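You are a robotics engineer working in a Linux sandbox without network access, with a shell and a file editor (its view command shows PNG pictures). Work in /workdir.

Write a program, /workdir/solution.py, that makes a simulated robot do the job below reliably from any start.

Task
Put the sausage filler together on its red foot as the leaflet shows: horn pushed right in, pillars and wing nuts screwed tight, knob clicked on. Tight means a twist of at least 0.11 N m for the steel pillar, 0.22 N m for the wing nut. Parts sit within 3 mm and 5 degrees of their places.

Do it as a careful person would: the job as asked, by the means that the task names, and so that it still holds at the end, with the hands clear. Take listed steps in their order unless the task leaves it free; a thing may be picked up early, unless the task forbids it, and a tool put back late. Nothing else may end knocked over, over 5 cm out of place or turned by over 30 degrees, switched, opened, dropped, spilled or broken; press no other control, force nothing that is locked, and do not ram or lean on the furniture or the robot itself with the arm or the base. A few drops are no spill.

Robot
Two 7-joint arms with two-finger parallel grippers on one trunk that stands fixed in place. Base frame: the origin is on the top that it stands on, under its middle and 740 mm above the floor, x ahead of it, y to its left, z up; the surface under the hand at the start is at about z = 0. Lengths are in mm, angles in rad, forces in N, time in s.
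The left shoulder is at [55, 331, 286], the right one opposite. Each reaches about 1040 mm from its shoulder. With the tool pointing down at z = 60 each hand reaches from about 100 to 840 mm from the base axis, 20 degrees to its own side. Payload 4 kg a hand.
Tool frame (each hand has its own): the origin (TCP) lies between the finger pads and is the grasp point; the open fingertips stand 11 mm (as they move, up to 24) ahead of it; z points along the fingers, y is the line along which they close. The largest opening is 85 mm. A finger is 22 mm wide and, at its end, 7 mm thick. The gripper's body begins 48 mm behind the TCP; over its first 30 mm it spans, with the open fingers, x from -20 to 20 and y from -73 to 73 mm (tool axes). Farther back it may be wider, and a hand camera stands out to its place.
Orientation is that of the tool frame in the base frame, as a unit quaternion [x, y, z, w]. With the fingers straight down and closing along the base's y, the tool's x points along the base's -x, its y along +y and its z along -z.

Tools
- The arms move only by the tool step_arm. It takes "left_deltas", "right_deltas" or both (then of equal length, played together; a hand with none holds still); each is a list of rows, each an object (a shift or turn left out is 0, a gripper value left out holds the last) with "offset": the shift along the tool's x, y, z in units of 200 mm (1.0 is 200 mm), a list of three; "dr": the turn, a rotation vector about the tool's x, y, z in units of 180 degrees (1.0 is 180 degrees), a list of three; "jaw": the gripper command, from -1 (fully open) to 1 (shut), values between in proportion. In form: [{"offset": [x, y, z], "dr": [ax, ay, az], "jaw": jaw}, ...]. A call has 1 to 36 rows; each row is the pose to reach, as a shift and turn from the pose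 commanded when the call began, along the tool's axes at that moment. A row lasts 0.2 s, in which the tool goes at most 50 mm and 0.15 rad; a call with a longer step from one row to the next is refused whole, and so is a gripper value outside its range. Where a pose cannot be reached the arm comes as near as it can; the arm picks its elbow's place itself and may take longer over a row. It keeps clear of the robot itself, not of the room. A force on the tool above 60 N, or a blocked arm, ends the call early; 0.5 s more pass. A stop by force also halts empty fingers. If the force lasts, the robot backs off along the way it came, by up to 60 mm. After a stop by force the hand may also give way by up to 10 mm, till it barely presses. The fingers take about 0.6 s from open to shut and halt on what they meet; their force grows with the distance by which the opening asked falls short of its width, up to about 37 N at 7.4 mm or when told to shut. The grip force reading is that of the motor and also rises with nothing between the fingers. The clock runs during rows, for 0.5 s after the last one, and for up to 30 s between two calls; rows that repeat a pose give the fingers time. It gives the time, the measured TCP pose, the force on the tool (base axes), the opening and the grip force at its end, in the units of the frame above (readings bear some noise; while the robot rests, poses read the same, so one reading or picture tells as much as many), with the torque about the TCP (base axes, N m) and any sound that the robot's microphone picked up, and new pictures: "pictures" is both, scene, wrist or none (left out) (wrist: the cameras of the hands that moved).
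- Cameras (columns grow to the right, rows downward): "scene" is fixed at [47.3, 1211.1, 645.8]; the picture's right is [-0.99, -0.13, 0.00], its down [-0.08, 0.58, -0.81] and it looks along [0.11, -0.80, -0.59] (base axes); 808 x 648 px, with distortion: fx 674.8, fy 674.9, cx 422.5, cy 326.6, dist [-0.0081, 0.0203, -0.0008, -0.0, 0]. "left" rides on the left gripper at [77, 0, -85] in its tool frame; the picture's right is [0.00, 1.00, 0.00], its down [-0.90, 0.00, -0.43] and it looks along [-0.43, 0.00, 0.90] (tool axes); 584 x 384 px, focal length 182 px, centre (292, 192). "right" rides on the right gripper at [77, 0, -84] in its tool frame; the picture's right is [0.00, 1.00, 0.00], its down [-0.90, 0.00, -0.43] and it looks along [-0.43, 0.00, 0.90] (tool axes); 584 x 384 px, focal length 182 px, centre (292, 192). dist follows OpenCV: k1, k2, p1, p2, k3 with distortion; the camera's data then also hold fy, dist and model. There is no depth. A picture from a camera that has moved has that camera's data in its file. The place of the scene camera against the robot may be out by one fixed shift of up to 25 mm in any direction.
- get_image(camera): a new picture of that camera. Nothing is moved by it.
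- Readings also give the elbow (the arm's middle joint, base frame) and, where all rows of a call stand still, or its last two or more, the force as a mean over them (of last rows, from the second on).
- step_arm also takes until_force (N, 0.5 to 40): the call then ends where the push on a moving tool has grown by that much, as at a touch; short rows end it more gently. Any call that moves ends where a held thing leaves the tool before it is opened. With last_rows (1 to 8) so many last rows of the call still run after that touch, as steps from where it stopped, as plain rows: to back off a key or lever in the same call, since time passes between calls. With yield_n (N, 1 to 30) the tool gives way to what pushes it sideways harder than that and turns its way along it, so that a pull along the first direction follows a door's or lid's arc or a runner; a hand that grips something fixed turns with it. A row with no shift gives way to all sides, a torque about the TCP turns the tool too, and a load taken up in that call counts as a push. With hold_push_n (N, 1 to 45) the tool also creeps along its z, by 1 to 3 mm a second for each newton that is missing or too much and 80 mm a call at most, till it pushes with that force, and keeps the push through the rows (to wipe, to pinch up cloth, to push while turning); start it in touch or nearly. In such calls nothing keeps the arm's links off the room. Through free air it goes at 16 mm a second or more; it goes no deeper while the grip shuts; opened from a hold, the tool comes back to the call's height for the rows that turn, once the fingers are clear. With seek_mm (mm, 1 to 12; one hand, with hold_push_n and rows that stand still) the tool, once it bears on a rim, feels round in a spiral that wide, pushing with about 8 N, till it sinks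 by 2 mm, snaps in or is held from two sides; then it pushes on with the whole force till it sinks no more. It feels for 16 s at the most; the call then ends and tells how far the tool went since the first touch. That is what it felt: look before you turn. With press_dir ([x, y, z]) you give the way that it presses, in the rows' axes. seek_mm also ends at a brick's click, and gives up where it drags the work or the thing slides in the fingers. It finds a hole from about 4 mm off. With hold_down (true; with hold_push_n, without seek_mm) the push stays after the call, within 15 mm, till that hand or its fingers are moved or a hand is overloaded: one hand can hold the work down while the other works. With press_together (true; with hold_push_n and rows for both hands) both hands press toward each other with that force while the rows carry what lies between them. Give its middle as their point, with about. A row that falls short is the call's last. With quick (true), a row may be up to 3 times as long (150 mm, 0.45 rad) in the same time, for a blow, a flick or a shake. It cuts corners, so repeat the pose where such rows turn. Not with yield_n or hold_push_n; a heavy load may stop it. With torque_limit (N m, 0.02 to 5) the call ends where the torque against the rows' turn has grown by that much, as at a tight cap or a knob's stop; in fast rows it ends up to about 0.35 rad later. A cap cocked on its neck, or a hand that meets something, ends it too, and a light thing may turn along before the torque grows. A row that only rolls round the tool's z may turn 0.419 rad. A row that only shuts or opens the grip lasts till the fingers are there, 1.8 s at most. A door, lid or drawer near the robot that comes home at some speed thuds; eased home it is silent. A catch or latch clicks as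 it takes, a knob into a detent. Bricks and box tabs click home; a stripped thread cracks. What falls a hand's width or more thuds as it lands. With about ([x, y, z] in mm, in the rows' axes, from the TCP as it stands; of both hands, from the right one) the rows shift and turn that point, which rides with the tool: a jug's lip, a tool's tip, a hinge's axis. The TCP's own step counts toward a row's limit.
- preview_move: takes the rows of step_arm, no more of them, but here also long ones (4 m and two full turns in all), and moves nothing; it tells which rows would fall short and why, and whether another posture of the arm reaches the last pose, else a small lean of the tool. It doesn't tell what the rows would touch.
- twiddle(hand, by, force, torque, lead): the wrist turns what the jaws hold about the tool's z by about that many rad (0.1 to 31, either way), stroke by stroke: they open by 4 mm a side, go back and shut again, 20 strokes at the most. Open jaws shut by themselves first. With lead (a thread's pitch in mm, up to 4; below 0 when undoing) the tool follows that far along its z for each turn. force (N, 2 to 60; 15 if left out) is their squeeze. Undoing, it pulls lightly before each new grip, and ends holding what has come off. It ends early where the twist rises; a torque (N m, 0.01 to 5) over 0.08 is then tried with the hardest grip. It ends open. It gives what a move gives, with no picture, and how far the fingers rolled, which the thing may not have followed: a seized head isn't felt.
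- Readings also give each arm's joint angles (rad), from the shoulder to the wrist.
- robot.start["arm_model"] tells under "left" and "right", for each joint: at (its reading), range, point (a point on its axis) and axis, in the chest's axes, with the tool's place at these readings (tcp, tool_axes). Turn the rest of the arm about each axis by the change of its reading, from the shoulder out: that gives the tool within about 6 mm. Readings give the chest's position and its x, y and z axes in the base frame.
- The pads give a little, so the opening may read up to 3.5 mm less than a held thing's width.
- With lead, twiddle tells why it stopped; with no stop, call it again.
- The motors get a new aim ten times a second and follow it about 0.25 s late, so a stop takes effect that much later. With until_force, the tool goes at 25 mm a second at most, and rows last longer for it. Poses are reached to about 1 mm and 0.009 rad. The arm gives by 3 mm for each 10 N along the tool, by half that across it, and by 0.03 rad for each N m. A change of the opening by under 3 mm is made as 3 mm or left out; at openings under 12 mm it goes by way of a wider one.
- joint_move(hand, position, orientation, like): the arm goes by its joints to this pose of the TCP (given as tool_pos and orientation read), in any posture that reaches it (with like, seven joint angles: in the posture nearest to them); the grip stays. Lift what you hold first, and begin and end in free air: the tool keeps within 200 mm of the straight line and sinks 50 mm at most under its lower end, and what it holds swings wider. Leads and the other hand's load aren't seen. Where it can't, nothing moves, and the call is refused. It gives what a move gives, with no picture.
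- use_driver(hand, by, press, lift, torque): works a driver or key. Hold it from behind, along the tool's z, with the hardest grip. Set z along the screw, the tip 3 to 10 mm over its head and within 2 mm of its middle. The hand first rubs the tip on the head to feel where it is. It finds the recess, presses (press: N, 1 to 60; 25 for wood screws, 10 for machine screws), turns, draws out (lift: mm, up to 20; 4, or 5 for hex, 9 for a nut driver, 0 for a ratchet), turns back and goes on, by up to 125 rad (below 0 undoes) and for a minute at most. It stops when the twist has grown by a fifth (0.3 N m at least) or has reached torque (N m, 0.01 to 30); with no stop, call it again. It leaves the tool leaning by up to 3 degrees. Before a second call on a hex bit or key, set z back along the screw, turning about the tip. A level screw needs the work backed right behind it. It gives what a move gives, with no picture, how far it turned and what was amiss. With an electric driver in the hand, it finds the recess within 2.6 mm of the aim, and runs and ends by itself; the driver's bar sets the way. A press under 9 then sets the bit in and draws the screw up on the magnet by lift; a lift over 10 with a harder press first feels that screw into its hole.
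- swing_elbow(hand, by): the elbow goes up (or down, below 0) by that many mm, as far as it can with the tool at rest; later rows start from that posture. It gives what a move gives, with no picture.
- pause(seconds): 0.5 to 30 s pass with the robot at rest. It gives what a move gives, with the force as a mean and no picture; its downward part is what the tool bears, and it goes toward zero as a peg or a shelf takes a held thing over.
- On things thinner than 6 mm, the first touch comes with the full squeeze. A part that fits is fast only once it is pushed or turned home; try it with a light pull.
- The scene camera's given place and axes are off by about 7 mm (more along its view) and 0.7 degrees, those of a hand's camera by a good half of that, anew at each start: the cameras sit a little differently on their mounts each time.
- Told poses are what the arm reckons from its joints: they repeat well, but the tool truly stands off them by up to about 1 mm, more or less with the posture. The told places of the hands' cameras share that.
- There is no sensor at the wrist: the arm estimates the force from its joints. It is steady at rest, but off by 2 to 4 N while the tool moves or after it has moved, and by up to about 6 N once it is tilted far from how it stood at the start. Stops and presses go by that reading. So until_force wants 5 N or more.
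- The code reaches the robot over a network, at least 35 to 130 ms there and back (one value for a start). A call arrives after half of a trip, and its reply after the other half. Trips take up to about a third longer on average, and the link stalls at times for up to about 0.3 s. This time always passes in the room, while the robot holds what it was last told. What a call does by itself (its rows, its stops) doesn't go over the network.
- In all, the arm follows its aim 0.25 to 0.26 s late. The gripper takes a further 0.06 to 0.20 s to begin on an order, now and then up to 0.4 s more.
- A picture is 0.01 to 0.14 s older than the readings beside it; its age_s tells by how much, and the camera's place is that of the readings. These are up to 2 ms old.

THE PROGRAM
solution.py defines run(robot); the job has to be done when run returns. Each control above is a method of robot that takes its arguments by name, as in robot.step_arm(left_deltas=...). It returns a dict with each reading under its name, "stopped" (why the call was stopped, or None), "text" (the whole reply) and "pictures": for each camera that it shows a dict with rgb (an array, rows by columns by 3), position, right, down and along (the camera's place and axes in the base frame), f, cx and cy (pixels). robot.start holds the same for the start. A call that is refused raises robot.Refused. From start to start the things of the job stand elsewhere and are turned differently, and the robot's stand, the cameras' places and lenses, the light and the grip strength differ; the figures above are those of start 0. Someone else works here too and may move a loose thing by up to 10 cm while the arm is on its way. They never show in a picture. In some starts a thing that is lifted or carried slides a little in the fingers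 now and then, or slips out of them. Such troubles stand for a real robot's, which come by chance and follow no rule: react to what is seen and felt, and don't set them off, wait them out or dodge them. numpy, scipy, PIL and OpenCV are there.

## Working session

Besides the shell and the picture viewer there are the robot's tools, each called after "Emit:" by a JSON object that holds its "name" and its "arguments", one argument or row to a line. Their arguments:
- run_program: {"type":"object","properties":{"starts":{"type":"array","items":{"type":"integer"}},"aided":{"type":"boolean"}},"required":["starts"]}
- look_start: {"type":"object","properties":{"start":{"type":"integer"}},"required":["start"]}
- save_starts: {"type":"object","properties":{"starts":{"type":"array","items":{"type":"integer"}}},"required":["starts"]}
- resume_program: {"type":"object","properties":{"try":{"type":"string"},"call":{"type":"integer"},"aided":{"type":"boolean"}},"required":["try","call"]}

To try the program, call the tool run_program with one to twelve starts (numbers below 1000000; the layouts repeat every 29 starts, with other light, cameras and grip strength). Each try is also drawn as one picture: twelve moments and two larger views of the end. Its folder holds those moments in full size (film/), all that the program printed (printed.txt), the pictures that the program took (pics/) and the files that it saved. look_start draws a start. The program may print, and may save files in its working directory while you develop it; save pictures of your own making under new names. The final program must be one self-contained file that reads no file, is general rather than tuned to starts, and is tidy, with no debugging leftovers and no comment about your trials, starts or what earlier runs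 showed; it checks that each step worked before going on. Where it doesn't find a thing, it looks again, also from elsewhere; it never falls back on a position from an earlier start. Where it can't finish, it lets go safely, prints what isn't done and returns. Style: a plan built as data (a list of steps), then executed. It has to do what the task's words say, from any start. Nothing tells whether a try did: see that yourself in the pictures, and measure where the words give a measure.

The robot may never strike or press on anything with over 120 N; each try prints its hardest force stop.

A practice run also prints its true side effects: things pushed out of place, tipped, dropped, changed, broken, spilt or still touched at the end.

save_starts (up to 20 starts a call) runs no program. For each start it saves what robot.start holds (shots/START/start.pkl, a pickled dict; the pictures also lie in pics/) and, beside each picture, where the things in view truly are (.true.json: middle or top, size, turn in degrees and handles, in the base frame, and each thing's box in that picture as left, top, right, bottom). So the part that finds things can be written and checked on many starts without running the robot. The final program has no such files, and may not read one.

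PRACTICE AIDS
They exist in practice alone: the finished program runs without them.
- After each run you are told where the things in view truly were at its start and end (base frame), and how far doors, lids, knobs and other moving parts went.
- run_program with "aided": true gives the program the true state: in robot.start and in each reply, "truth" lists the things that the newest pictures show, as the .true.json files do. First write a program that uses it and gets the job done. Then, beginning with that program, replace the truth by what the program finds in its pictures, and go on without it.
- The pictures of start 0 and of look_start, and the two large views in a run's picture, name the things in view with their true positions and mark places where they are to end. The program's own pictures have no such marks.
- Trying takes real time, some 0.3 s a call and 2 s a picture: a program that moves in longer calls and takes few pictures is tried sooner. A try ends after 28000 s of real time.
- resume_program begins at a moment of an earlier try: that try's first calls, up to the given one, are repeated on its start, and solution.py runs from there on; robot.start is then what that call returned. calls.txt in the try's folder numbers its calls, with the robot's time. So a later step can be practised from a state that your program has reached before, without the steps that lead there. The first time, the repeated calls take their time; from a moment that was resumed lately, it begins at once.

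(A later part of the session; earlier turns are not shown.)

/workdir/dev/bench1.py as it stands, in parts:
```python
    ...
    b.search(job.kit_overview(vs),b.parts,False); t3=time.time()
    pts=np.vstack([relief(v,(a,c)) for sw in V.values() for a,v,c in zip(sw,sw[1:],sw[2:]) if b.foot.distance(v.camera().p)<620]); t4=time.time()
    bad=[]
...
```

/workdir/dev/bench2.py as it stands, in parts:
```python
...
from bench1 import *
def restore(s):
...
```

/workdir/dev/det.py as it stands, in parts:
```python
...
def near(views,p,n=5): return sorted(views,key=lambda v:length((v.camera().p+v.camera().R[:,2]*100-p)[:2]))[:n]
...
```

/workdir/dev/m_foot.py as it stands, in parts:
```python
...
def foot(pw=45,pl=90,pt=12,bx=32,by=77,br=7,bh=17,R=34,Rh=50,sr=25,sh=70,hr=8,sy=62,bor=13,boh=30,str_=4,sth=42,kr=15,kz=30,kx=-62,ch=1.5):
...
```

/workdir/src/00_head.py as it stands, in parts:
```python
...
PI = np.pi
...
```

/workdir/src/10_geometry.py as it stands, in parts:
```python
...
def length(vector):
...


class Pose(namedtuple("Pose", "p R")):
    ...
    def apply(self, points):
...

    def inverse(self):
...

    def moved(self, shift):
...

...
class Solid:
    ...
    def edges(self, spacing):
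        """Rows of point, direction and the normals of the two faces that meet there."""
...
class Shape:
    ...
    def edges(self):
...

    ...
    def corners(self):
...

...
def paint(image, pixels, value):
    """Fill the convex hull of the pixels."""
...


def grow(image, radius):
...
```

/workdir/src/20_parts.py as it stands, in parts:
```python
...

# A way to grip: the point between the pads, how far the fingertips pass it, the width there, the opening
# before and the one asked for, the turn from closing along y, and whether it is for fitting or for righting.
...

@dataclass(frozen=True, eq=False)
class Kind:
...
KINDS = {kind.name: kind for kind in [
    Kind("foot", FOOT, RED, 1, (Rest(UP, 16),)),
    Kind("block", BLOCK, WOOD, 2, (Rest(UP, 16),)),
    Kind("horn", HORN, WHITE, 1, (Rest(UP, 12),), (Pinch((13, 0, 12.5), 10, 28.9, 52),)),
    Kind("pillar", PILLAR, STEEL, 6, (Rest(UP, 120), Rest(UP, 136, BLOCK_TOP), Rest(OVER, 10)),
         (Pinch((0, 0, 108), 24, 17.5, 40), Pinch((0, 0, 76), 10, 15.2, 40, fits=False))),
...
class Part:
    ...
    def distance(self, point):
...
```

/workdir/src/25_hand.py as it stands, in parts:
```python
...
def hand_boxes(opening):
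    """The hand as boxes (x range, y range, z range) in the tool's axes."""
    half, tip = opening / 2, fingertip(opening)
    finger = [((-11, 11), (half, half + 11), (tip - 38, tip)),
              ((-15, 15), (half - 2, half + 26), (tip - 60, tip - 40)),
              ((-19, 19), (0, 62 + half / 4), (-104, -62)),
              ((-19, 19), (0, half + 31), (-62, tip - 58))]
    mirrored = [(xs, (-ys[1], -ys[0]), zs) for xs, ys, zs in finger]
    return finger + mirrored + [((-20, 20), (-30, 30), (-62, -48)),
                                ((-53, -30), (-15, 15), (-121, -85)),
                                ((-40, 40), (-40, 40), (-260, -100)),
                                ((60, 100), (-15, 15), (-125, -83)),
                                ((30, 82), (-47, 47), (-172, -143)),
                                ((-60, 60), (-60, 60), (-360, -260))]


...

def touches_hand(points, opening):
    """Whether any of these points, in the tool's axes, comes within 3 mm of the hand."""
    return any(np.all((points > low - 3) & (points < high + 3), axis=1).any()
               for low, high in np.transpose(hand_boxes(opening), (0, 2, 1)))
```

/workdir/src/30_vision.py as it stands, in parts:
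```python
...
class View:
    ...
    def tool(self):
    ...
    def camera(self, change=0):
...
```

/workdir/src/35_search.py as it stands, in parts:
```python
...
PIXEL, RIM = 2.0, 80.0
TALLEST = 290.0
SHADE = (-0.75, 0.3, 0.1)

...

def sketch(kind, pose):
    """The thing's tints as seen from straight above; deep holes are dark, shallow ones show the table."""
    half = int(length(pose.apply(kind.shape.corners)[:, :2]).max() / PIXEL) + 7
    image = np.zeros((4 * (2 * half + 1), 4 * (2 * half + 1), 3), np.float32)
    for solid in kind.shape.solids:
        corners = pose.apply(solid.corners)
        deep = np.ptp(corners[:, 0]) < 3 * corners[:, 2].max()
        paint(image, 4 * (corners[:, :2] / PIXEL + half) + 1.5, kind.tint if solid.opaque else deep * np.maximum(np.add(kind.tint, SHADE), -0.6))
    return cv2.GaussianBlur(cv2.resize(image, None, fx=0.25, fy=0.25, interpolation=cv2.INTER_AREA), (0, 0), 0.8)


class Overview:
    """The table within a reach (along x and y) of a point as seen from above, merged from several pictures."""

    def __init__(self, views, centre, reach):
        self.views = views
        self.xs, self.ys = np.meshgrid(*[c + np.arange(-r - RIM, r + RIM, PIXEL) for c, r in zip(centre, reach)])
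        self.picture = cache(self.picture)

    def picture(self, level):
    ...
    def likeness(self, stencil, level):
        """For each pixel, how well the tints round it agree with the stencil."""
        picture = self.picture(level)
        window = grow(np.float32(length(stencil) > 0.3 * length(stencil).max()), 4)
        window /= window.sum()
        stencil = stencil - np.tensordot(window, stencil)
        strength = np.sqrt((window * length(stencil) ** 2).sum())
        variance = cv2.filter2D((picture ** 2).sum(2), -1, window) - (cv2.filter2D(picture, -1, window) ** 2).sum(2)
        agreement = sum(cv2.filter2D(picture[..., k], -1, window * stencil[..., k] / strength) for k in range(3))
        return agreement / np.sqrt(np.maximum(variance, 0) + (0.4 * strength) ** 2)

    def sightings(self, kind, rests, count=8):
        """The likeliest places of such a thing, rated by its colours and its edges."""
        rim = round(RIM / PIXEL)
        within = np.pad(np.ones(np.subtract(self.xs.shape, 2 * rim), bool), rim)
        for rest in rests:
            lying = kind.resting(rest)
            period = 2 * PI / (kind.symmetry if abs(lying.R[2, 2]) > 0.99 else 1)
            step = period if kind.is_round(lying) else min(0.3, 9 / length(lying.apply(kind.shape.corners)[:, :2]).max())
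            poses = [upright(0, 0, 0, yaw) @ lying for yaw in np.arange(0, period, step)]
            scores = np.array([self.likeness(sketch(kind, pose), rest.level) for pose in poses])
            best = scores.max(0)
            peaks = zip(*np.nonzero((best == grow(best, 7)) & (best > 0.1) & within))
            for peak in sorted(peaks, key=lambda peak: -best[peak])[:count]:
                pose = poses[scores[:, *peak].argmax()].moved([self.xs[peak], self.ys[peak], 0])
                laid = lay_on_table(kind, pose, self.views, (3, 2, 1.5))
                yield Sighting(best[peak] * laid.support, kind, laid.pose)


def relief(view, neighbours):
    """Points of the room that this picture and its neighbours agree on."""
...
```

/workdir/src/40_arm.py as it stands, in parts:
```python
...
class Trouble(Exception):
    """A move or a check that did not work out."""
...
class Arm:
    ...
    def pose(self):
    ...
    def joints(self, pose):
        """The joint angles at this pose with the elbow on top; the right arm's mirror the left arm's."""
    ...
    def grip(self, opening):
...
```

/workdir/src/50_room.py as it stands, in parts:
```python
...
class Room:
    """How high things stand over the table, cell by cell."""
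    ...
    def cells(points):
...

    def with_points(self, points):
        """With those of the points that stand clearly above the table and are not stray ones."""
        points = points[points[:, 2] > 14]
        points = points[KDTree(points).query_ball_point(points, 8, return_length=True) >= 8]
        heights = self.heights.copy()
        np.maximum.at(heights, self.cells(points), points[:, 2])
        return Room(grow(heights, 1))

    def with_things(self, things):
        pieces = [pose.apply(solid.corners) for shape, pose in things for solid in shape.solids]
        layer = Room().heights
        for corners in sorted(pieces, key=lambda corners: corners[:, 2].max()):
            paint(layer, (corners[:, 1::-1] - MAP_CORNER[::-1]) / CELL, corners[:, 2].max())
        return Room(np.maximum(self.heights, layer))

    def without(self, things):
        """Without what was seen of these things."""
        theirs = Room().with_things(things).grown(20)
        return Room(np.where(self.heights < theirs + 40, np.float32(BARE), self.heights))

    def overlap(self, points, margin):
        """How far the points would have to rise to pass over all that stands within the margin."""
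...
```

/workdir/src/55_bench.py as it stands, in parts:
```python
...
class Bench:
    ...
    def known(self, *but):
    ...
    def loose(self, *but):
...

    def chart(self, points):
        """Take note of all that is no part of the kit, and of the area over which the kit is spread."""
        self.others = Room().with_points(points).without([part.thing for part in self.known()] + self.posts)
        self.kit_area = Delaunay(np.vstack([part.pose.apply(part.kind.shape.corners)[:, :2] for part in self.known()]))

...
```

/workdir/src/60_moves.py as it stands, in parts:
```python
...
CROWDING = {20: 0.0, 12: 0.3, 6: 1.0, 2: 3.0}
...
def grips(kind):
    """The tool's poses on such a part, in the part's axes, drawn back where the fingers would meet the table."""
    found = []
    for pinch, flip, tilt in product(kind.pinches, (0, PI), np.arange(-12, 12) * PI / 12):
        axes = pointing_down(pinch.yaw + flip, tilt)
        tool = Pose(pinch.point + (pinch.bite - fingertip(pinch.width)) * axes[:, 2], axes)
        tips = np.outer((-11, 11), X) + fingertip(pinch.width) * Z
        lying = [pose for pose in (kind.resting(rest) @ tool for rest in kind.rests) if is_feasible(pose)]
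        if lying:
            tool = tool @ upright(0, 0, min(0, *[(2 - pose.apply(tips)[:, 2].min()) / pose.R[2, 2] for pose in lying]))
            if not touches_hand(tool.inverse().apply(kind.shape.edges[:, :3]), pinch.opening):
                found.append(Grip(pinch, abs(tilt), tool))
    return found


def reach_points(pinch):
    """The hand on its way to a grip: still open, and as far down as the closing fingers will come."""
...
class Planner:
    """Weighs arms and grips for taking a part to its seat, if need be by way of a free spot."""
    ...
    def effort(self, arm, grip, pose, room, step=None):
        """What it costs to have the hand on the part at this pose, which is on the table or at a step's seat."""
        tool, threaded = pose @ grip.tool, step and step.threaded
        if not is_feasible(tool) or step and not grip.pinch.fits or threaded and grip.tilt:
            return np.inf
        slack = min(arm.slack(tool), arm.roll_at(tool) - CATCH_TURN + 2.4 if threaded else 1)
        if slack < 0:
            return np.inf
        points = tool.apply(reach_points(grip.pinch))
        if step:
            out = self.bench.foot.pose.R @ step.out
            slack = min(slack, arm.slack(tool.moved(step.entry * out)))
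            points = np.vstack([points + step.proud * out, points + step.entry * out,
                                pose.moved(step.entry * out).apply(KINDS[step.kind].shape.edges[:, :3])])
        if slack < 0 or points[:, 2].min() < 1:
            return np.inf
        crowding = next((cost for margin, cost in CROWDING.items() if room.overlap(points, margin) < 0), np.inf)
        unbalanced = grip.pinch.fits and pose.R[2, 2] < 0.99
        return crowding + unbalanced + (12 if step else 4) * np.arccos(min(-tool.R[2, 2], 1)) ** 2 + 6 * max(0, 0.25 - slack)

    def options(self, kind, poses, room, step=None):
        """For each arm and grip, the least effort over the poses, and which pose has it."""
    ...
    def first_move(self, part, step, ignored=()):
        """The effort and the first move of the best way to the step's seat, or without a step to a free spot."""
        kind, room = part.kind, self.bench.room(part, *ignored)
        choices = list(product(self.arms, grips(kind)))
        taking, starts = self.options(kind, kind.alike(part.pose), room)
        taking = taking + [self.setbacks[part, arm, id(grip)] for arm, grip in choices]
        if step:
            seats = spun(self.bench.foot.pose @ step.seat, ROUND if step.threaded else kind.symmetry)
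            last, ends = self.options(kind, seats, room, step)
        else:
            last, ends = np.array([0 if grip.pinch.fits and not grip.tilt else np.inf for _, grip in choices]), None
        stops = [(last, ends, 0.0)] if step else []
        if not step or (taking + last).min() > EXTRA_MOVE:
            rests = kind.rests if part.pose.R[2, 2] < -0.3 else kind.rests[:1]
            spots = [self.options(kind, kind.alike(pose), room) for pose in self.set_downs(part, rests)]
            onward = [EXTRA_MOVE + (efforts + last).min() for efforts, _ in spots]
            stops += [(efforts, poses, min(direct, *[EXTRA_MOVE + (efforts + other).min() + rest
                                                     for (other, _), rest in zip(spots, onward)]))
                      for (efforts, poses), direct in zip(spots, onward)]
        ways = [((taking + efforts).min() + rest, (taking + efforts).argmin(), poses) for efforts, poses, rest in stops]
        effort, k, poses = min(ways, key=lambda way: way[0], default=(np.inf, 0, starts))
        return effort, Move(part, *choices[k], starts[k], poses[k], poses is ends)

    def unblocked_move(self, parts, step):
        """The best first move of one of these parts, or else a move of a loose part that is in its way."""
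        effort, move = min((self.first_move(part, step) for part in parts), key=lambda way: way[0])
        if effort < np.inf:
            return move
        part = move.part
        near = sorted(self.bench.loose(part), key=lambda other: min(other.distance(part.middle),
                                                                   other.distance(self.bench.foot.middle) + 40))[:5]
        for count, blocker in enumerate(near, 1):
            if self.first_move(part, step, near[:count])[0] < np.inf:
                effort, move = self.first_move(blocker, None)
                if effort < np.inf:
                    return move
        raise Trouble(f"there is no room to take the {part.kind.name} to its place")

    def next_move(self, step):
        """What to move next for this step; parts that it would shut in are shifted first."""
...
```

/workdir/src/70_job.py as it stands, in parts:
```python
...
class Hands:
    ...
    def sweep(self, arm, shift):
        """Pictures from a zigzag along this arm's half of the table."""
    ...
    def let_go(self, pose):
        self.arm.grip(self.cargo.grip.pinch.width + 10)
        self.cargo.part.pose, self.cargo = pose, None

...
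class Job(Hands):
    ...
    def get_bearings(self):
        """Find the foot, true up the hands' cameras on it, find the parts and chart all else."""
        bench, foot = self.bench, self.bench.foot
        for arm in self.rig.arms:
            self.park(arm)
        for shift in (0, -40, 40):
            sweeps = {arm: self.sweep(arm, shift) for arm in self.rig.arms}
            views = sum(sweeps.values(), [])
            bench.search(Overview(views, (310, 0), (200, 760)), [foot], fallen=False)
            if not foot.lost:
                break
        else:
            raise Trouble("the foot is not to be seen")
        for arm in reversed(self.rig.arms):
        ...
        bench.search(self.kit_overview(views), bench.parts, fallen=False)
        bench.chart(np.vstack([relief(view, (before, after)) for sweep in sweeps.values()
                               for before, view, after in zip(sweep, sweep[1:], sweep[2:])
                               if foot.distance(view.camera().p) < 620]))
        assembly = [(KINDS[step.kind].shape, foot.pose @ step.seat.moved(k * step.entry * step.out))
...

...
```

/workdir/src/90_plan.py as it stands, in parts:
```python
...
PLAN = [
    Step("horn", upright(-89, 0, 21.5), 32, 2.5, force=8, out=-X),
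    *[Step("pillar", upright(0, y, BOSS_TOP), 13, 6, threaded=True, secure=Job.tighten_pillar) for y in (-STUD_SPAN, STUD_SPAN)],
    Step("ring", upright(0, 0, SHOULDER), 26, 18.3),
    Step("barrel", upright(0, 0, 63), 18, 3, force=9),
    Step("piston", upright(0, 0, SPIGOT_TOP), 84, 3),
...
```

```bash
cd /workdir; python3 - <<'E'
p='/workdir/src/35_search.py'; s=open(p).read()
a=s.index('def sketch'); b=s.index('class Overview')
s=s[:a]+'''def sketch(kind, pose):
    """The thing's tints as seen from straight above, with shade round it and in its deep holes."""
    half = int(length(pose.apply(kind.shape.corners)[:, :2]).max() / PIXEL) + 11
    image = np.zeros((4 * (2 * half + 1), 4 * (2 * half + 1), 3), np.float32)
    pieces = [(solid, 4 * (pose.apply(solid.corners)[:, :2] / PIXEL + half) + 1.5) for solid in kind.shape.solids]
    for _, pixels in pieces:
        paint(image, pixels, 0.7 * SHADE)
    image = cv2.GaussianBlur(image, (0, 0), 12)
    for solid, pixels in pieces:
        deep = np.ptp(solid.corners[:, 0]) < 3 * solid.corners[:, 2].max()
        paint(image, pixels, kind.tint if solid.opaque else deep * np.maximum(kind.tint + SHADE, -0.6))
    image = cv2.resize(image, None, fx=0.25, fy=0.25, interpolation=cv2.INTER_AREA)
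    return np.dstack([cv2.GaussianBlur(image[..., 0], (0, 0), 0.7), cv2.GaussianBlur(image[..., 1:], (0, 0), 1.5)])


'''+s[b:]
s=s.replace("SHADE = (-0.75, 0.3, 0.1)","SHADE = np.array([-0.75, 0.3, 0.1])")
s=s.replace("length(stencil).max()), 4)","length(stencil).max()), 7)").replace("grow(best, 7)","grow(best, 3)").replace("count=8","count=10")
open(p,'w').write(s)
p='/workdir/src/50_room.py'; s=open(p).read()
a=s.index('    def with_points'); b=s.index('    def with_things')
s=s[:a]+'''    def with_points(self, clouds):
        """With those points that stand clearly above the table and that another cloud bears out."""
        clouds, heights = [cloud[cloud[:, 2] > 14] for cloud in clouds], self.heights.copy()
        everything = KDTree(np.vstack(clouds))
        for cloud in clouds:
            near_all, near_own = [tree.query_ball_point(cloud, 8, return_length=True) for tree in (everything, KDTree(cloud))]
            sure = cloud[(near_all >= 8) & (near_all - near_own >= 3)]
            np.maximum.at(heights, self.cells(sure), sure[:, 2])
        return Room(grow(heights, 1))

'''+s[b:]
open(p,'w').write(s)
p='/workdir/src/55_bench.py'; s=open(p).read()
s=s.replace("def chart(self, points)","def chart(self, clouds)").replace("with_points(points)","with_points(clouds)")
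open(p,'w').write(s)
p='/workdir/src/70_job.py'; s=open(p).read()
s=s.replace('''        bench.chart(np.vstack([relief(view, (before, after)) for sweep in sweeps.values()
                               for before, view, after in zip(sweep, sweep[1:], sweep[2:])
                               if foot.distance(view.camera().p) < 620]))''','''        bench.chart([relief(view, (before, after)) for sweep in sweeps.values()
                     for before, view, after in zip(sweep, sweep[1:], sweep[2:]) if foot.distance(view.camera().p) < 620])''')
open(p,'w').write(s)
p='/workdir/dev/bench1.py'; s=open(p).read()
s=s.replace("pts=np.vstack([relief","pts=([relief")
open(p,'w').write(s)
E
cd dev; export OMP_NUM_THREADS=1 OPENBLAS_NUM_THREADS=1; (python3 bench1.py 0 14 > out/b0.txt 2>&1 &  python3 bench1.py 14 28 > out/b1.txt 2>&1; wait); cat out/b0.txt out/b1.txt | grep -v "bad \[\]"; python3 bench2.py 29 30 32 40 51 50
```

```text
37 8 foot [311.31 370.25] 0.0 bad [('buffer', 4.0), ('knob', 3.9)] t [ 9.  0. 14. 10.] 17
42 13 foot [ 311.51 -130.45] 0.0 bad [('knob', 3.2)] t [ 8.  0. 13.  9.] 18
43 14 foot [ 309.47 -129.36] 0.0 bad [('ring', 4.4)] t [12.  1. 19. 12.] 18
44 15 foot [ 310.4  -179.26] 0.0 bad [('horn', 3.4), ('nut', 5.0), ('nut', 3.2)] t [11.  0. 16. 11.] 18
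45 16 foot [ 309.76 -229.71] -0.0 bad [('nut', 4.2), ('nut', 4.1)] t [10.  0. 15. 11.] 17
48 19 foot [ 310.16 -229.81] 0.0 bad [('horn', 4.3), ('nut', 6.6)] t [ 9.  0. 14. 10.] 17
51 22 foot [312.44 468.92] -0.0 bad [('nut', 3.1), ('buffer', 3.4), ('knob', 3.2)] t [ 9.  0. 14.  9.] 16
56 27 foot [ 309.83 -180.25] -0.0 bad [('pillar', 3.7), ('nut', 4.0)] t [ 8.  0. 13.  9.] 17
```

View /workdir/dev/out/a.png

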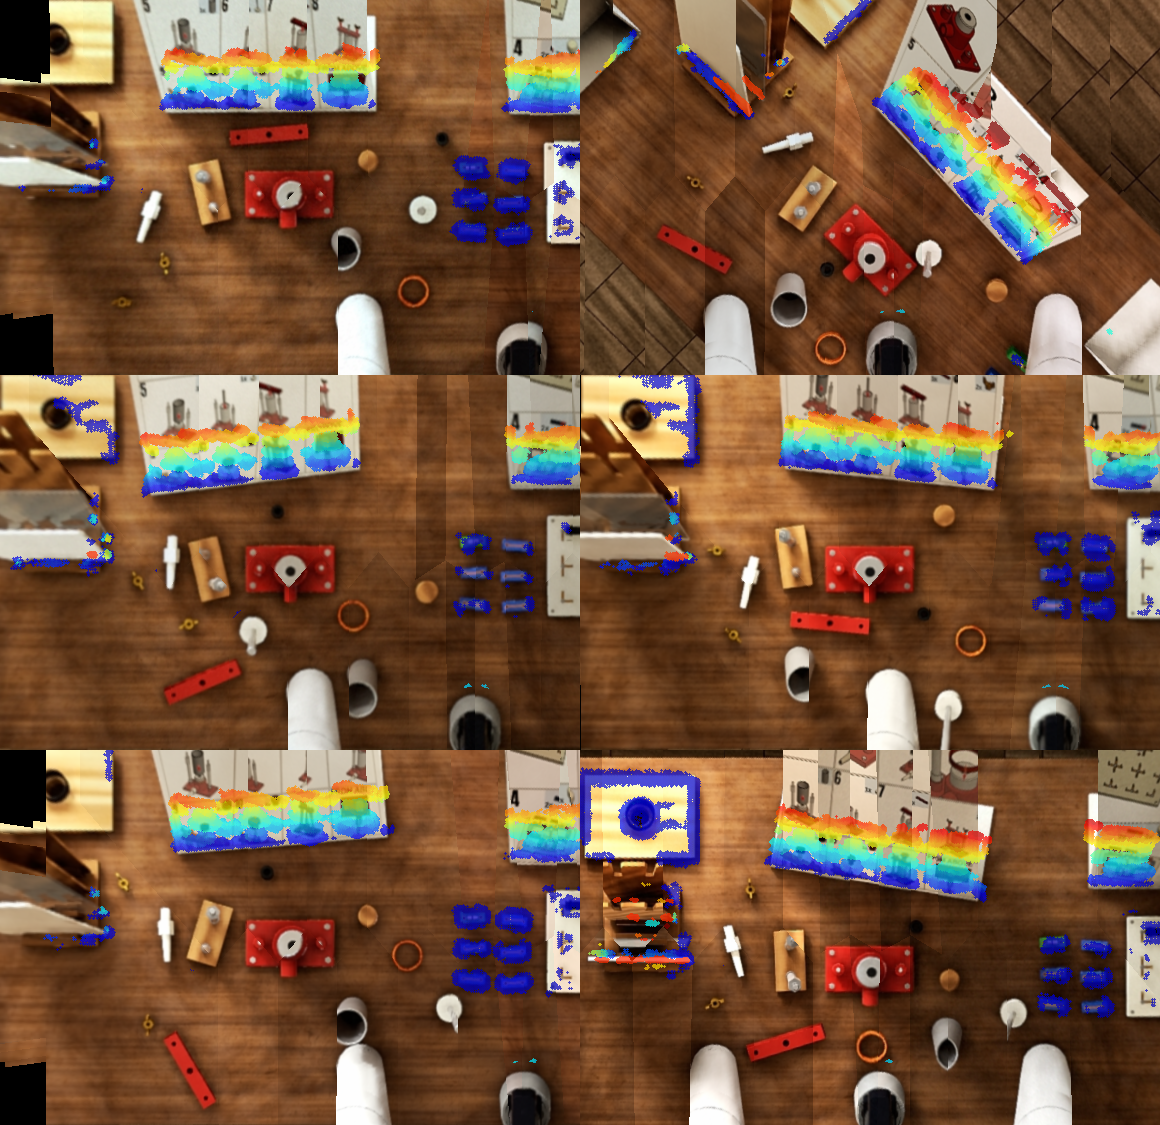

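```bash
cd /workdir; python3 - <<'E'
p='/workdir/src/50_room.py'; s=open(p).read()
s=s.replace('''    def without(self, things):
        """Without what was seen of these things."""
        theirs = Room().with_things(things).grown(20)''','''    def without(self, things, margin):
        """Without what was seen of these things."""
        theirs = Room().with_things(things).grown(margin)''')
open(p,'w').write(s)
p='/workdir/src/55_bench.py'; s=open(p).read()
s=s.replace(".without([part.thing for part in self.known()] + self.posts)",".without([part.thing for part in self.known()], 20).without(self.posts, 45)")
open(p,'w').write(s)
E
cd dev; cat > bench3.py <<'E'
from bench2 import *
def planner(job):
    b=job.bench; foot=b.foot
    arms=[a for a in job.rig.arms if foot.distance(a.shoulder)<600]
    assembly=[(KINDS[st.kind].shape,foot.pose@st.seat.moved(k*st.entry*st.out)) for st in PLAN for k in (0,1)]
    return Planner(b,arms,assembly)
def dry(job,pl,steps):
    out=[]
    for st in steps:
        for _ in range(5):
            try: m=pl.next_move(st)
            except Trouble as e: out.append(f'!!{st.kind}:{e}'); return out
            room=job.bench.room(m.part,extra=job.bench.posts)
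            e1=pl.effort(m.arm,m.grip,m.start,room); e2=pl.effort(m.arm,m.grip,m.end,room,st if m.fits else None)
            if not m.fits or e1>0.7 or e2>1.1: out.append(f"{'' if m.fits else 'SHIFT '}{m.part.kind.name}/{m.arm.side[0]}{round(np.degrees(m.grip.tilt)) or ''} {e1:.1f}+{e2:.1f}"+('' if m.fits else f' {m.start.p[:2].round()}->{m.end.p[:2].round()}'))
            m.part.pose=m.end; m.part.fitted=m.fits
            if m.fits: break
        else: out.append('!!loop'); return out
    return out
if __name__=='__main__':
  for s in STARTS[int(sys.argv[1]):int(sys.argv[2])]:
    job,TA,top=restore(s); pl=planner(job); t0=time.time()
    print(s%29,[a.side[0] for a in pl.arms],'; '.join(dry(job,pl,PLAN)),f't={time.time()-t0:.0f}',flush=True)
E
export OMP_NUM_THREADS=1 OPENBLAS_NUM_THREADS=1; (timeout 550 python3 bench3.py 0 14 > out/b0.txt 2>&1 &  timeout 550 python3 bench3.py 14 28 > out/b1.txt 2>&1; wait); cat out/b0.txt out/b1.txt
```

```text
0 ['l'] horn/l15 0.6+3.2; !!pillar:there is no room to take the pillar to its place t=8
1 ['l', 'r'] SHIFT buffer/l15 1.9+0.3 [160. 128.]->[370.  32.]; horn/l15 0.6+3.0; !!pillar:there is no room to take the pillar to its place t=11
2 ['l', 'r'] SHIFT buffer/r15 1.1+0.3 [ 190. -152.]->[ 460. -281.]; horn/l15 0.3+2.8; !!pillar:there is no room to take the pillar to its place t=11
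3 ['l'] !!horn:there is no room to take the horn to its place t=7
4 ['l'] !!horn:there is no room to take the horn to its place t=9
5 ['r'] SHIFT barrel/r15 0.3+0.3 [ 352. -379.]->[ 390. -470.]; !!horn:there is no room to take the crossbar to its place t=4
6 ['l', 'r'] !!horn:there is no room to take the horn to its place t=9
7 ['l', 'r'] !!horn:there is no room to take the horn to its place t=6
8 ['l'] !!horn:there is no room to take the horn to its place t=9
9 ['l', 'r'] horn/l15 2.6+3.0; !!pillar:there is no room to take the pillar to its place t=10
10 ['l'] !!horn:there is no room to take the horn to its place t=9
11 ['l'] !!horn:there is no room to take the horn to its place t=8
14 ['l', 'r'] SHIFT barrel/l 0.0+0.0 [394. -80.]->[390. 111.]; horn/r15 0.6+2.5; !!pillar:there is no room to take the pillar to its place t=15
15 ['l', 'r'] !!horn:there is no room to take the horn to its place t=8
16 ['r'] !!horn:there is no room to take the horn to its place t=11
17 ['l', 'r'] horn/l15 0.6+3.0; !!pillar:there is no room to take the pillar to its place t=9
18 ['l', 'r'] SHIFT nut/l 0.0+0.0 [453. 200.]->[420.   0.]; SHIFT nut/l 0.0+0.0 [420.   0.]->[450. 220.]; SHIFT nut/l 0.0+0.0 [450. 220.]->[420. -10.]; SHIFT nut/l 0.0+0.0 [420. -10.]->[450. 220.]; SHIFT nut/l 0.0+0.0 [450. 220.]->[420. -10.]; !!loop t=66
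```

```bash
cd /workdir; python3 - <<'E'
p='/workdir/src/25_hand.py'; s=open(p).read()
s=s.replace("((-19, 19), (0, half + 31), (-62, tip - 58))]","((-19, 19), (half / 2, half + 31), (-62, tip - 58))]")
open(p,'w').write(s)
p='/workdir/src/60_moves.py'; s=open(p).read()
s=s.replace('''            points = np.vstack([points + step.proud * out, points + step.entry * out,
                                pose.moved(step.entry * out).apply(KINDS[step.kind].shape.edges[:, :3])])
''','''            points = np.vstack([points + step.proud * out, points + step.entry * out])
''')
s=s.replace('''            last, ends = self.options(kind, seats, room, step)
''','''            last, ends = self.options(kind, seats, room, step)
            entering = self.bench.foot.pose @ step.seat.moved(step.entry * step.out)
            if room.overlap(entering.apply(kind.shape.edges[:, :3]), 4) > -2:
                last = last + np.inf
''')
open(p,'w').write(s)
p='/workdir/src/90_plan.py'; s=open(p).read()
s=s.replace("21.5), 32,","21.5), 34,")
open(p,'w').write(s)
E
cd dev; cat > t.py <<'E'
from bench3 import *
for k in KINDS.values():
    if k.pinches: print(k.name,len(grips(k)),sorted({(k.pinches.index(g.pinch),round(np.degrees(g.tilt))) for g in grips(k)}))
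job,TA,top=restore(64); pl=planner(job); b=job.bench
for st in PLAN[:2]:
    part=[p for p in b.loose() if p.kind.name==st.kind][0]; room=b.room(part,extra=b.posts)
    for a in pl.arms:
        for g in grips(part.kind):
            if g.tilt<0.3:
                seat=b.foot.pose@st.seat; tool=seat@g.tool
                print(a.side,round(g.tilt,2),g.tool.p,pl.effort(a,g,part.pose,room),pl.effort(a,g,seat,room,st),a.joints(tool),[round(float(room.overlap(tool.apply(reach_points(g.pinch)),m))) for m in CROWDING])
E
python3 t.py
```

```text
horn 18 [(0, 0), (0, 15), (0, 30), (0, 45), (0, 60)]
pillar 54 [(0, 0), (0, 15), (0, 30), (0, 45), (0, 60), (0, 75), (0, 90), (0, 105), (0, 120), (0, 135), (0, 150), (1, 30), (1, 45), (1, 60), (1, 75), (1, 90), (1, 105), (1, 120), (1, 135), (1, 150)]
ring 10 [(0, 0), (0, 15), (0, 30)]
barrel 26 [(0, 0), (0, 15), (0, 30), (0, 45), (0, 60), (0, 75), (0, 90), (0, 105), (0, 120)]
piston 49 [(0, 0), (0, 15), (0, 30), (0, 45), (0, 60), (0, 75), (0, 90), (0, 105), (0, 120), (0, 135), (0, 150), (1, 30), (1, 45), (1, 60), (1, 75), (1, 90), (1, 105), (1, 120)]
crossbar 18 [(0, 0), (0, 15), (0, 30), (0, 45), (0, 60)]
nut 70 [(0, 0), (0, 15), (0, 30), (0, 45), (0, 60), (1, 0), (1, 15), (1, 30), (1, 45), (1, 60), (2, 0), (2, 15), (2, 30), (2, 45), (2, 60), (2, 75), (2, 90), (2, 105), (2, 120), (2, 135), (2, 150), (2, 165), (2, 180)]
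buffer 30 [(0, 0), (0, 15), (0, 30), (0, 45), (0, 60), (0, 75), (0, 90), (0, 105), (0, 120), (0, 135), (0, 150)]
knob 42 [(0, 0), (0, 15), (0, 30), (0, 45), (0, 60), (0, 75), (0, 90), (0, 105), (0, 120), (0, 135), (0, 150), (0, 165), (0, 180)]
left 0.26 [ 9.03  0.   27.32] inf inf [ 1.24  0.5   0.    2.41 -1.06  0.28  0.88] [52, 29, 29, 16]
left 0.0 [13.    0.   25.91] inf inf [ 0.98  0.51  0.    2.28 -0.    0.35  2.16] [26, 25, -10, -10]
left 0.26 [16.97  0.   27.32] inf inf [0.79 0.6  0.   2.12 0.31 0.64 2.63] [61, 26, -13, -15]
left 0.26 [16.97 -0.   27.32] inf inf [ 0.79  0.6   0.    2.12  0.31  0.64 -0.52] [61, 26, -13, -15]
left 0.0 [13.    0.   25.91] inf inf [ 0.98  0.51  0.    2.28 -0.    0.35 -0.98] [26, 25, -10, -10]
left 0.26 [ 9.03  0.   27.32] inf inf [ 1.24  0.5   0.    2.41 -1.06  0.28 -2.26] [52, 29, 29, 16]
right 0.26 [ 9.03  0.   27.32] inf inf [ 1.35  0.65 -0.    1.97 -0.53  0.52  1.33] [52, 29, 29, 16]
right 0.0 [13.    0.   25.91] inf inf [ 1.16  0.66 -0.    1.88  0.    0.6   1.98] [26, 25, -10, -10]
right 0.26 [16.97  0.   27.32] 1.508325383786639 inf [ 1.    0.74 -0.    1.74  0.3   0.83  2.37] [61, 26, -13, -15]
right 0.26 [16.97 -0.   27.32] inf inf [ 1.    0.74 -0.    1.74  0.3   0.83 -0.78] [61, 26, -13, -15]
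right 0.0 [13.    0.   25.91] inf inf [ 1.16  0.66 -0.    1.88  0.    0.6  -1.16] [26, 25, -10, -10]
right 0.26 [ 9.03  0.   27.32] inf inf [ 1.35  0.65 -0.    1.97 -0.53  0.52 -1.81] [52, 29, 29, 16]
left 0.26 [  0.01   0.   107.95] 1.6348395060552257 inf [ 1.09  0.39  0.    2.04 -0.4   0.63  1.74] [-39, -39, -39, -57]
left 0.0 [  0.     0.   107.95] 1.3617900278476833 inf [ 0.91  0.44  0.    1.89 -0.    0.81  2.23] [-40, -41, -41, -59]
left 0.26 [ -0.01   0.   107.95] inf inf [0.77 0.56 0.   1.72 0.21 1.06 2.49] [-34, -39, -39, -57]
left 0.26 [ -0.01   0.   107.95] 0.2741556778080384 inf [ 0.77  0.56  0.    1.72  0.21  1.06 -0.65] [-34, -39, -39, -57]
left 0.0 [  0.     0.   107.95] 0.0 0.0 [ 0.91  0.44  0.    1.89 -0.    0.81 -0.91] [-40, -41, -41, -59]
left 0.26 [  0.01  -0.   107.95] 1.6348395060552257 inf [ 1.09  0.39  0.    2.04 -0.4   0.63 -1.4 ] [-39, -39, -39, -57]
right 0.26 [  0.01   0.   107.95] inf inf [ 1.1   0.41 -0.    2.   -0.39  0.65  1.73] [-39, -39, -39, -57]
right 0.0 [  0.     0.   107.95] 0.795442914489946 0.0 [ 0.93  0.47 -0.    1.85  0.    0.82  2.21] [-40, -41, -41, -59]
right 0.26 [ -0.01   0.   107.95] 1.1450246737274963 inf [ 0.8   0.58 -0.    1.68  0.21  1.07  2.46] [-34, -39, -39, -57]
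right 0.26 [ -0.01   0.   107.95] 1.1450246737274963 inf [ 0.8   0.58 -0.    1.68  0.21  1.07 -0.68] [-34, -39, -39, -57]
right 0.0 [  0.     0.   107.95] 0.795442914489946 inf [ 0.93  0.47 -0.    1.85  0.    0.82 -0.94] [-40, -41, -41, -59]
right 0.26 [  0.01  -0.   107.95] inf inf [ 1.1   0.41 -0.    2.   -0.39  0.65 -1.41] [-39, -39, -39, -57]
```

```bash
cd /workdir/dev; cat > t.py <<'E'
from bench3 import *
for s in STARTS:
    job,TA,top=restore(s); pl=planner(job); b=job.bench; st=PLAN[0]
    part=[p for p in b.loose() if p.kind.name==st.kind][0]; o=[]
    for room in (b.room(part),b.room(*b.loose())):
        t=pl.options(part.kind,[part.pose],room)[0]; e=pl.options(part.kind,[b.foot.pose@st.seat],room,st)[0]; o+=[t.min(),e.min(),(t+e).min()]
    print(s%29,np.array(o),'pillars',[part.pose.inverse().apply(p.pose.p)[:2].round() for p in b.loose() if p.kind.name=='pillar'],'lane',[(p.kind.name,b.foot.pose.inverse().apply(p.middle)[:2].round()) for p in b.loose() if p.distance(b.foot.pose.apply((-110,0,0)))<125])
E
python3 t.py
```

```text
0 [0.3  3.2  3.77 0.3  3.2  3.77] pillars [array([  62., -115.]), array([112., -82.])] lane [('barrel', array([ -97., -114.]))]
1 [0.46 3.03 3.6  0.16 3.03 3.3 ] pillars [array([ -14., -135.]), array([ 32., -97.])] lane [('ring', array([-197.,  -85.])), ('barrel', array([-168.,   58.])), ('buffer', array([-89.,  33.]))]
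2 [0.   2.54 3.1  0.   2.54 3.1 ] pillars [array([-126.,   29.]), array([-180.,    2.])] lane [('pillar', array([-112.,  122.])), ('buffer', array([-121.,  -21.]))]
3 [inf inf inf inf inf inf] pillars [array([-37., -85.]), array([ 20., -68.])] lane [('piston', array([-123.,   74.]))]
4 [0.57  inf  inf 0.57  inf  inf] pillars [array([164., -81.]), array([104., -85.])] lane [('ring', array([-113.,  -78.])), ('piston', array([-89.,  62.]))]
5 [inf inf inf inf inf inf] pillars [array([ 25., -68.]), array([ 85., -67.])] lane [('ring', array([-147., -107.]))]
6 [1.51  inf  inf 1.1  1.82 2.94] pillars [array([126., -37.]), array([177.,  -6.])] lane [('barrel', array([-128.,  -67.])), ('crossbar', array([-86., 115.]))]
7 [ inf 1.87  inf  inf 1.87  inf] pillars [array([-59., -72.]), array([ -2., -90.])] lane [('ring', array([-144.,  -96.])), ('barrel', array([-183.,   55.]))]
8 [ 0. inf inf  0. inf inf] pillars [array([  -2., -136.]), array([  56., -121.])] lane [('crossbar', array([-166.,   35.]))]
9 [2.6 3.  5.6 1.4 3.  4.9] pillars [array([ 121., -114.]), array([ 73., -78.])] lane [('crossbar', array([-197.,   14.]))]
10 [0.09  inf  inf 0.09  inf  inf] pillars [array([-119.,  -98.]), array([-61., -82.])] lane [('piston', array([-131.,  -21.]))]
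11 [0.93  inf  inf 0.27  inf  inf] pillars [array([ 42., -87.]), array([ 98., -65.])] lane [('crossbar', array([-108.,   79.])), ('buffer', array([ -90., -109.]))]
12 [4.1  1.82 5.96 1.4  1.82 3.26] pillars [array([  75., -113.]), array([ 134., -106.])] lane [('barrel', array([-185.,  -12.]))]
13 [4.61 2.51  inf 3.27 2.51 5.79] pillars [array([-27., -80.]), array([ 32., -70.])] lane [('piston', array([-161.,  -35.])), ('buffer', array([-87.,   1.]))]
14 [ inf 2.53  inf 0.   2.53 2.81] pillars [array([-219.,   29.]), array([-159.,   27.])] lane [('ring', array([-132.,   50.]))]
15 [ inf 3.06  inf  inf 3.06  inf] pillars [array([ 25., -68.]), array([ 85., -65.])] lane [('crossbar', array([-219.,    5.]))]
16 [0.29  inf  inf 0.29  inf  inf] pillars [array([ 95., -78.]), array([ 147., -107.])] lane [('barrel', array([-126.,   93.])), ('piston', array([-114.,   14.])), ('crossbar', array([-113., -120.]))]
17 [0.57 3.   3.57 0.57 3.   3.57] pillars [array([  46., -116.]), array([ -13., -104.])] lane [('crossbar', array([-151.,  -15.]))]
18 [ inf 1.82  inf 3.27 1.82 5.21] pillars [array([ 12., -74.]), array([ 71., -67.])] lane [('barrel', array([-169.,  -62.]))]
19 [0.51  inf  inf 0.51  inf  inf] pillars [array([ 80., -97.]), array([ 135., -123.])] lane [('ring', array([-113.,   55.])), ('crossbar', array([-220.,   39.]))]
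20 [ inf 3.    inf 1.41 3.   4.41] pillars [array([113., -85.]), array([ 55., -71.])] lane [('crossbar', array([-142.,    7.]))]
21 [0.47 2.47 2.94 0.47 2.47 2.94] pillars [array([ -19., -110.]), array([-77., -96.])] lane [('ring', array([-156.,   -5.]))]
22 [0.3  3.18 3.75 0.3  3.18 3.75] pillars [array([-28., -77.]), array([ 29., -97.])] lane []
23 [ inf  inf  inf  inf 2.53  inf] pillars [array([-40., -70.]), array([ 20., -69.])] lane [('ring', array([-108.,  -93.])), ('piston', array([-131.,   37.]))]
24 [inf inf inf 1.1 3.  4.6] pillars [array([101., -33.]), array([161., -41.])] lane [('ring', array([-233.,    0.])), ('barrel', array([-122.,   -3.]))]
25 [2.01 1.82 5.47 2.01 1.82 4.1 ] pillars [array([ -32., -118.]), array([  28., -124.])] lane [('barrel', array([-134.,  -93.])), ('crossbar', array([-142.,   61.]))]
26 [ inf 2.99  inf 1.54 2.99  inf] pillars [array([158., -64.]), array([ 98., -66.])] lane [('piston', array([-213.,   58.])), ('crossbar', array([-142.,  -71.]))]
27 [0.88 3.06 4.34 0.88 3.06 4.34] pillars [array([  61., -113.]), array([ 122., -118.])] lane [('ring', array([-118., -121.])), ('piston', array([-204.,   26.])), ('buffer', array([-109.,   -7.]))]
```

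```bash
cd /workdir; python3 - <<'E'
import re
p='/workdir/src/20_parts.py'; s=open(p).read()
a=s.index('# A way to grip'); b=s.index('@dataclass(frozen')
s=s[:a]+'''
class Pinch(namedtuple("Pinch", "point bite width squeeze yaw fits", defaults=[0.0, 0.0, True])):
    """A way to grip: the point between the pads, how far the fingertips pass it, the width there, the opening
    asked for, the turn from closing along y, and whether it is for fitting the part or only for righting it."""

    @property
    def opening(self):
        return round(self.width + 12)


'''+s[b:]
for w,o in (("28.9","52"),("17.5","40"),("15.2","40"),("5.3","24"),("57.3","78"),("12","40"),("28.1","50"),("3.9","30"),("18.2","40"),("37.6","58"),("24.8","46"),("42.1","62")):
    s=s.replace(f", {w}, {o})",f", {w})").replace(f", {w}, {o},",f", {w},")
open(p,'w').write(s)
p='/workdir/src/60_moves.py'; s=open(p).read()
s=s.replace("np.arange(-12, 12) * PI / 12","np.radians([*range(-180, 180, 15), -22.5, -7.5, 7.5, 22.5])")
s=s.replace('''        for count, blocker in enumerate(near, 1):
            if self.first_move(part, step, near[:count])[0] < np.inf:
                effort, move = self.first_move(blocker, None)
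                if effort < np.inf:
                    return move
        raise Trouble(f"there is no room to take the {part.kind.name} to its place")
''','''        blocker = next((other for count, other in enumerate(near, 1)
                        if self.first_move(part, step, near[:count])[0] < np.inf), None)
        effort, move = self.first_move(blocker, None) if blocker else (np.inf, None)
        if effort == np.inf:
            raise Trouble(f"there is no room to move the {part.kind.name}")
        return move
''')
open(p,'w').write(s)
p='/workdir/src/70_job.py'; s=open(p).read()
s=s.replace("self.arm.grip(self.cargo.grip.pinch.width + 10)","self.arm.grip(self.cargo.grip.pinch.opening)")
open(p,'w').write(s)
E
sed -n '/^KINDS/,/^@dataclass(eq/p' src/20_parts.py; cd dev
export OMP_NUM_THREADS=1 OPENBLAS_NUM_THREADS=1; (timeout 550 python3 bench3.py 0 14 > out/b0.txt 2>&1 &  timeout 550 python3 bench3.py 14 28 > out/b1.txt 2>&1; wait); cat out/b0.txt out/b1.txt
```

```text
KINDS = {kind.name: kind for kind in [
    Kind("foot", FOOT, RED, 1, (Rest(UP, 16),)),
    Kind("block", BLOCK, WOOD, 2, (Rest(UP, 16),)),
    Kind("horn", HORN, WHITE, 1, (Rest(UP, 12),), (Pinch((13, 0, 12.5), 10, 28.9),)),
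    Kind("pillar", PILLAR, STEEL, 6, (Rest(UP, 120), Rest(UP, 136, BLOCK_TOP), Rest(OVER, 10)),
         (Pinch((0, 0, 108), 24, 17.5), Pinch((0, 0, 76), 10, 15.2, fits=False))),
    Kind("ring", RING, ORANGE, ROUND, (Rest(UP, 6),), (Pinch((0, 28.2, 4), 0.5, 5.3),)),
    Kind("barrel", BARREL, STEEL, ROUND, (Rest(UP, 88), Rest(OVER, 30)),
         (Pinch((0, 0, 72), 8, 57.3),)),
    Kind("piston", PISTON, WHITE, ROUND, (Rest(UP, 12), Rest(1.735 * Y, 20)),
         (Pinch((0, 0, 116), 20, 12), Pinch((0, 0, 50), 10, 12, fits=False))),
    Kind("crossbar", CROSSBAR, RED, 2, (Rest(UP, 12),), (Pinch((0, 0, 7), 5, 28.1),)),
    Kind("nut", NUT, BRASS, 2, (Rest(UP, 12), Rest(PI / 2 * X, 10), Rest(2.18 * X, 10)),
         (Pinch((0, 0, 15), 4, 3.9), Pinch((0, 0, 6), 4, 18.2, fits=False),
          Pinch((0, 0, 14), 6, 37.6, yaw=PI / 2, fits=False))),
    Kind("buffer", BUFFER, DARK, ROUND, (Rest(UP, 12), Rest(OVER, 13)),
         (Pinch((0, 0, 7), 5, 24.8, squeeze=24),)),
    Kind("knob", KNOB, WOOD, ROUND, (Rest(UP, 28), Rest(PI * Y, 14), Rest(1.17 * Y, 20)),
         (Pinch((0, 0, 24.5), 7.5, 42.1),))]}


@dataclass(eq=False)
Traceback (most recent call last):
  File "/workdir/dev/bench3.py", line 23, in <module>
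    print(s%29,[a.side[0] for a in pl.arms],'; '.join(dry(job,pl,PLAN)),f't={time.time()-t0:.0f}',flush=True)
                                                      ~~~^^^^^^^^^^^^^
  File "/workdir/dev/bench3.py", line 11, in dry
    try: m=pl.next_move(st)
           ~~~~~~~~~~~~^^^^
  File "<string>", line 1028, in next_move
  File "<string>", line 1004, in unblocked_move
  File "<string>", line 1004, in <genexpr>
  File "<string>", line 980, in first_move
  File "<string>", line 954, in options
numpy.exceptions.AxisError: axis 1 is out of bounds for array of dimension 1
Traceback (most recent call last):
  File "/workdir/dev/bench3.py", line 23, in <module>
    print(s%29,[a.side[0] for a in pl.arms],'; '.join(dry(job,pl,PLAN)),f't={time.time()-t0:.0f}',flush=True)
                                                      ~~~^^^^^^^^^^^^^
  File "/workdir/dev/bench3.py", line 11, in dry
    try: m=pl.next_move(st)
           ~~~~~~~~~~~~^^^^
  File "<string>", line 1025, in next_move
  File "<string>", line 954, in options
numpy.exceptions.AxisError: axis 1 is out of bounds for array of dimension 1
```

```bash
cd /workdir; python3 - <<'E'
p='/workdir/src/25_hand.py'; s=open(p).read()
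a=s.index('def touches_hand')
s=s[:a]+'''def touches_hand(points, opening):
    """Whether any of these points, in the tool's axes, comes within 3 mm of the hand behind its pads."""
    return any(np.all((points > low - 3) & (points < high + 3), axis=1).any()
               for low, high in np.transpose(hand_boxes(opening), (0, 2, 1)) if high[2] < 0)
'''
open(p,'w').write(s)
E
cd dev
export OMP_NUM_THREADS=1 OPENBLAS_NUM_THREADS=1; (timeout 550 python3 bench3.py 0 14 > out/b0.txt 2>&1 &  timeout 550 python3 bench3.py 14 28 > out/b1.txt 2>&1; wait); cat out/b0.txt out/b1.txt
```

```text
0 ['l'] horn/l15 0.6+5.2; ring/l30 2.1+3.6; barrel/l22 1.9+1.9 t=12
1 ['l', 'r'] SHIFT buffer/l7 1.8+0.1 [160. 128.]->[370.  32.]; horn/l15 0.6+5.0; !!pillar:there is no room to move the pillar t=25
2 ['l', 'r'] SHIFT buffer/r15 1.1+0.3 [ 190. -152.]->[ 460. -281.]; horn/r7 0.1+2.4; pillar/r 0.9+0.3; pillar/r 1.3+0.0; ring/r7 0.9+0.2; SHIFT barrel/r45 2.8+2.5 [ 162. -395.]->[380.  39.]; crossbar/l22 1.9+2.9; nut/l 1.4+0.4 t=21
3 ['l'] SHIFT horn/l22 4.2+0.6 [323. 608.]->[210. 661.]; horn/l22 0.6+6.2; ring/l22 1.2+2.2; barrel/l30 2.4+3.3; piston/l15 1.4+0.8; crossbar/l15 1.2+1.9; nut/l 1.3+0.0 t=13
4 ['l'] SHIFT piston/l15 1.1+0.3 [222. 431.]->[350. 640.]; SHIFT horn/l7 0.4+0.1 [236. 624.]->[410. 250.]; horn/l22 0.6+6.2; ring/l22 2.1+2.2; barrel/l30 2.5+3.3; crossbar/l15 1.7+1.9; nut/l 1.0+0.1; SHIFT nut/l22 0.9+0.6 [288. 681.]->[410. 660.] t=31
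5 ['r'] SHIFT barrel/r7 0.1+0.1 [ 352. -379.]->[ 390. -470.]; !!horn:there is no room to move the crossbar t=5
14 ['l', 'r'] SHIFT barrel/l 0.0+0.0 [394. -80.]->[390. 111.]; horn/r7 0.4+2.4; pillar/r 1.0+0.3; SHIFT pillar/l15 0.5+0.3 [174.  35.]->[410.  11.]; piston/r7 1.5+0.2; crossbar/l22 2.0+2.9; SHIFT nut/l7 0.4+0.1 [517. 129.]->[370.  81.]; SHIFT nut/l15 1.4+0.3 [305. 193.]->[370.  81.]; knob/r7 0.7+0.2 t=40
15 ['l', 'r'] SHIFT horn/l22 2.9+1.4 [297.  45.]->[ 410. -229.]; horn/r15 0.6+5.1; ring/r22 1.7+2.9; !!crossbar:there is no room to move the crossbar t=23
16 ['r'] SHIFT piston/r15 1.3+0.3 [ 196. -215.]->[ 350. -480.]; horn/r22 0.9+5.9; SHIFT crossbar/r22 2.1+0.6 [ 197. -350.]->[330.  40.]; ring/r22 1.6+2.2; barrel/r7 1.1+0.2; crossbar/r 0.0+1.1; SHIFT nut/r15 1.0+0.3 [184.  46.]->[390.  40.]; buffer/r7 0.8+0.5 t=28
17 ['l', 'r'] !!horn:there is no room to move the crossbar t=3
18 ['l', 'r'] SHIFT pillar/l 0.0+0.0 [333. 124.]->[420.   0.]; horn/r 1.7+2.1; ring/l22 2.3+2.3; barrel/r7 1.1+0.2; piston/r22 1.6+1.9; crossbar/l15 1.5+1.8; nut/r 2.2+0.1; buffer/l7 1.4+0.5 t=380
19 ['r'] horn/r22 0.6+5.9; ring/r15 1.1+1.1; barrel/r15 1.5+0.8; !!crossbar:there is no room to move the crossbar t=9
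20 ['l', 'r'] SHIFT crossbar/l22 1.1+0.6 [168. 176.]->[280. -90.]; SHIFT pillar/l7 0.1+0.1 [342. 333.]->[330.  -0.]; horn/l15 1.4+5.0; SHIFT barrel/r45 5.5+2.5 [  51. -100.]->[410.  40.]; crossbar/l7 0.4+1.2; SHIFT nut/l22 1.4+0.6 [253. 332.]->[410.  40.]; SHIFT nut/l22 1.9+0.6 [196. 403.]->[410.  40.]; buffer/r15 0.6+1.2 t=36
21 ['l', 'r'] SHIFT ring/l15 1.4+0.3 [104.  16.]->[380. 100.]; !!horn:there is no room to move the crossbar t=4
22 ['l'] horn/l15 0.6+5.2; ring/l7 0.9+0.2; barrel/l30 2.4+3.3; piston/l7 1.0+0.2; crossbar/l7 0.1+1.2; nut/l 3.0+0.0 t=11
23 ['l', 'r'] horn/l30 5.4+6.5; ring/l15 1.7+1.1; barrel/r15 1.5+0.8; !!crossbar:there is no room to move the crossbar t=10
```

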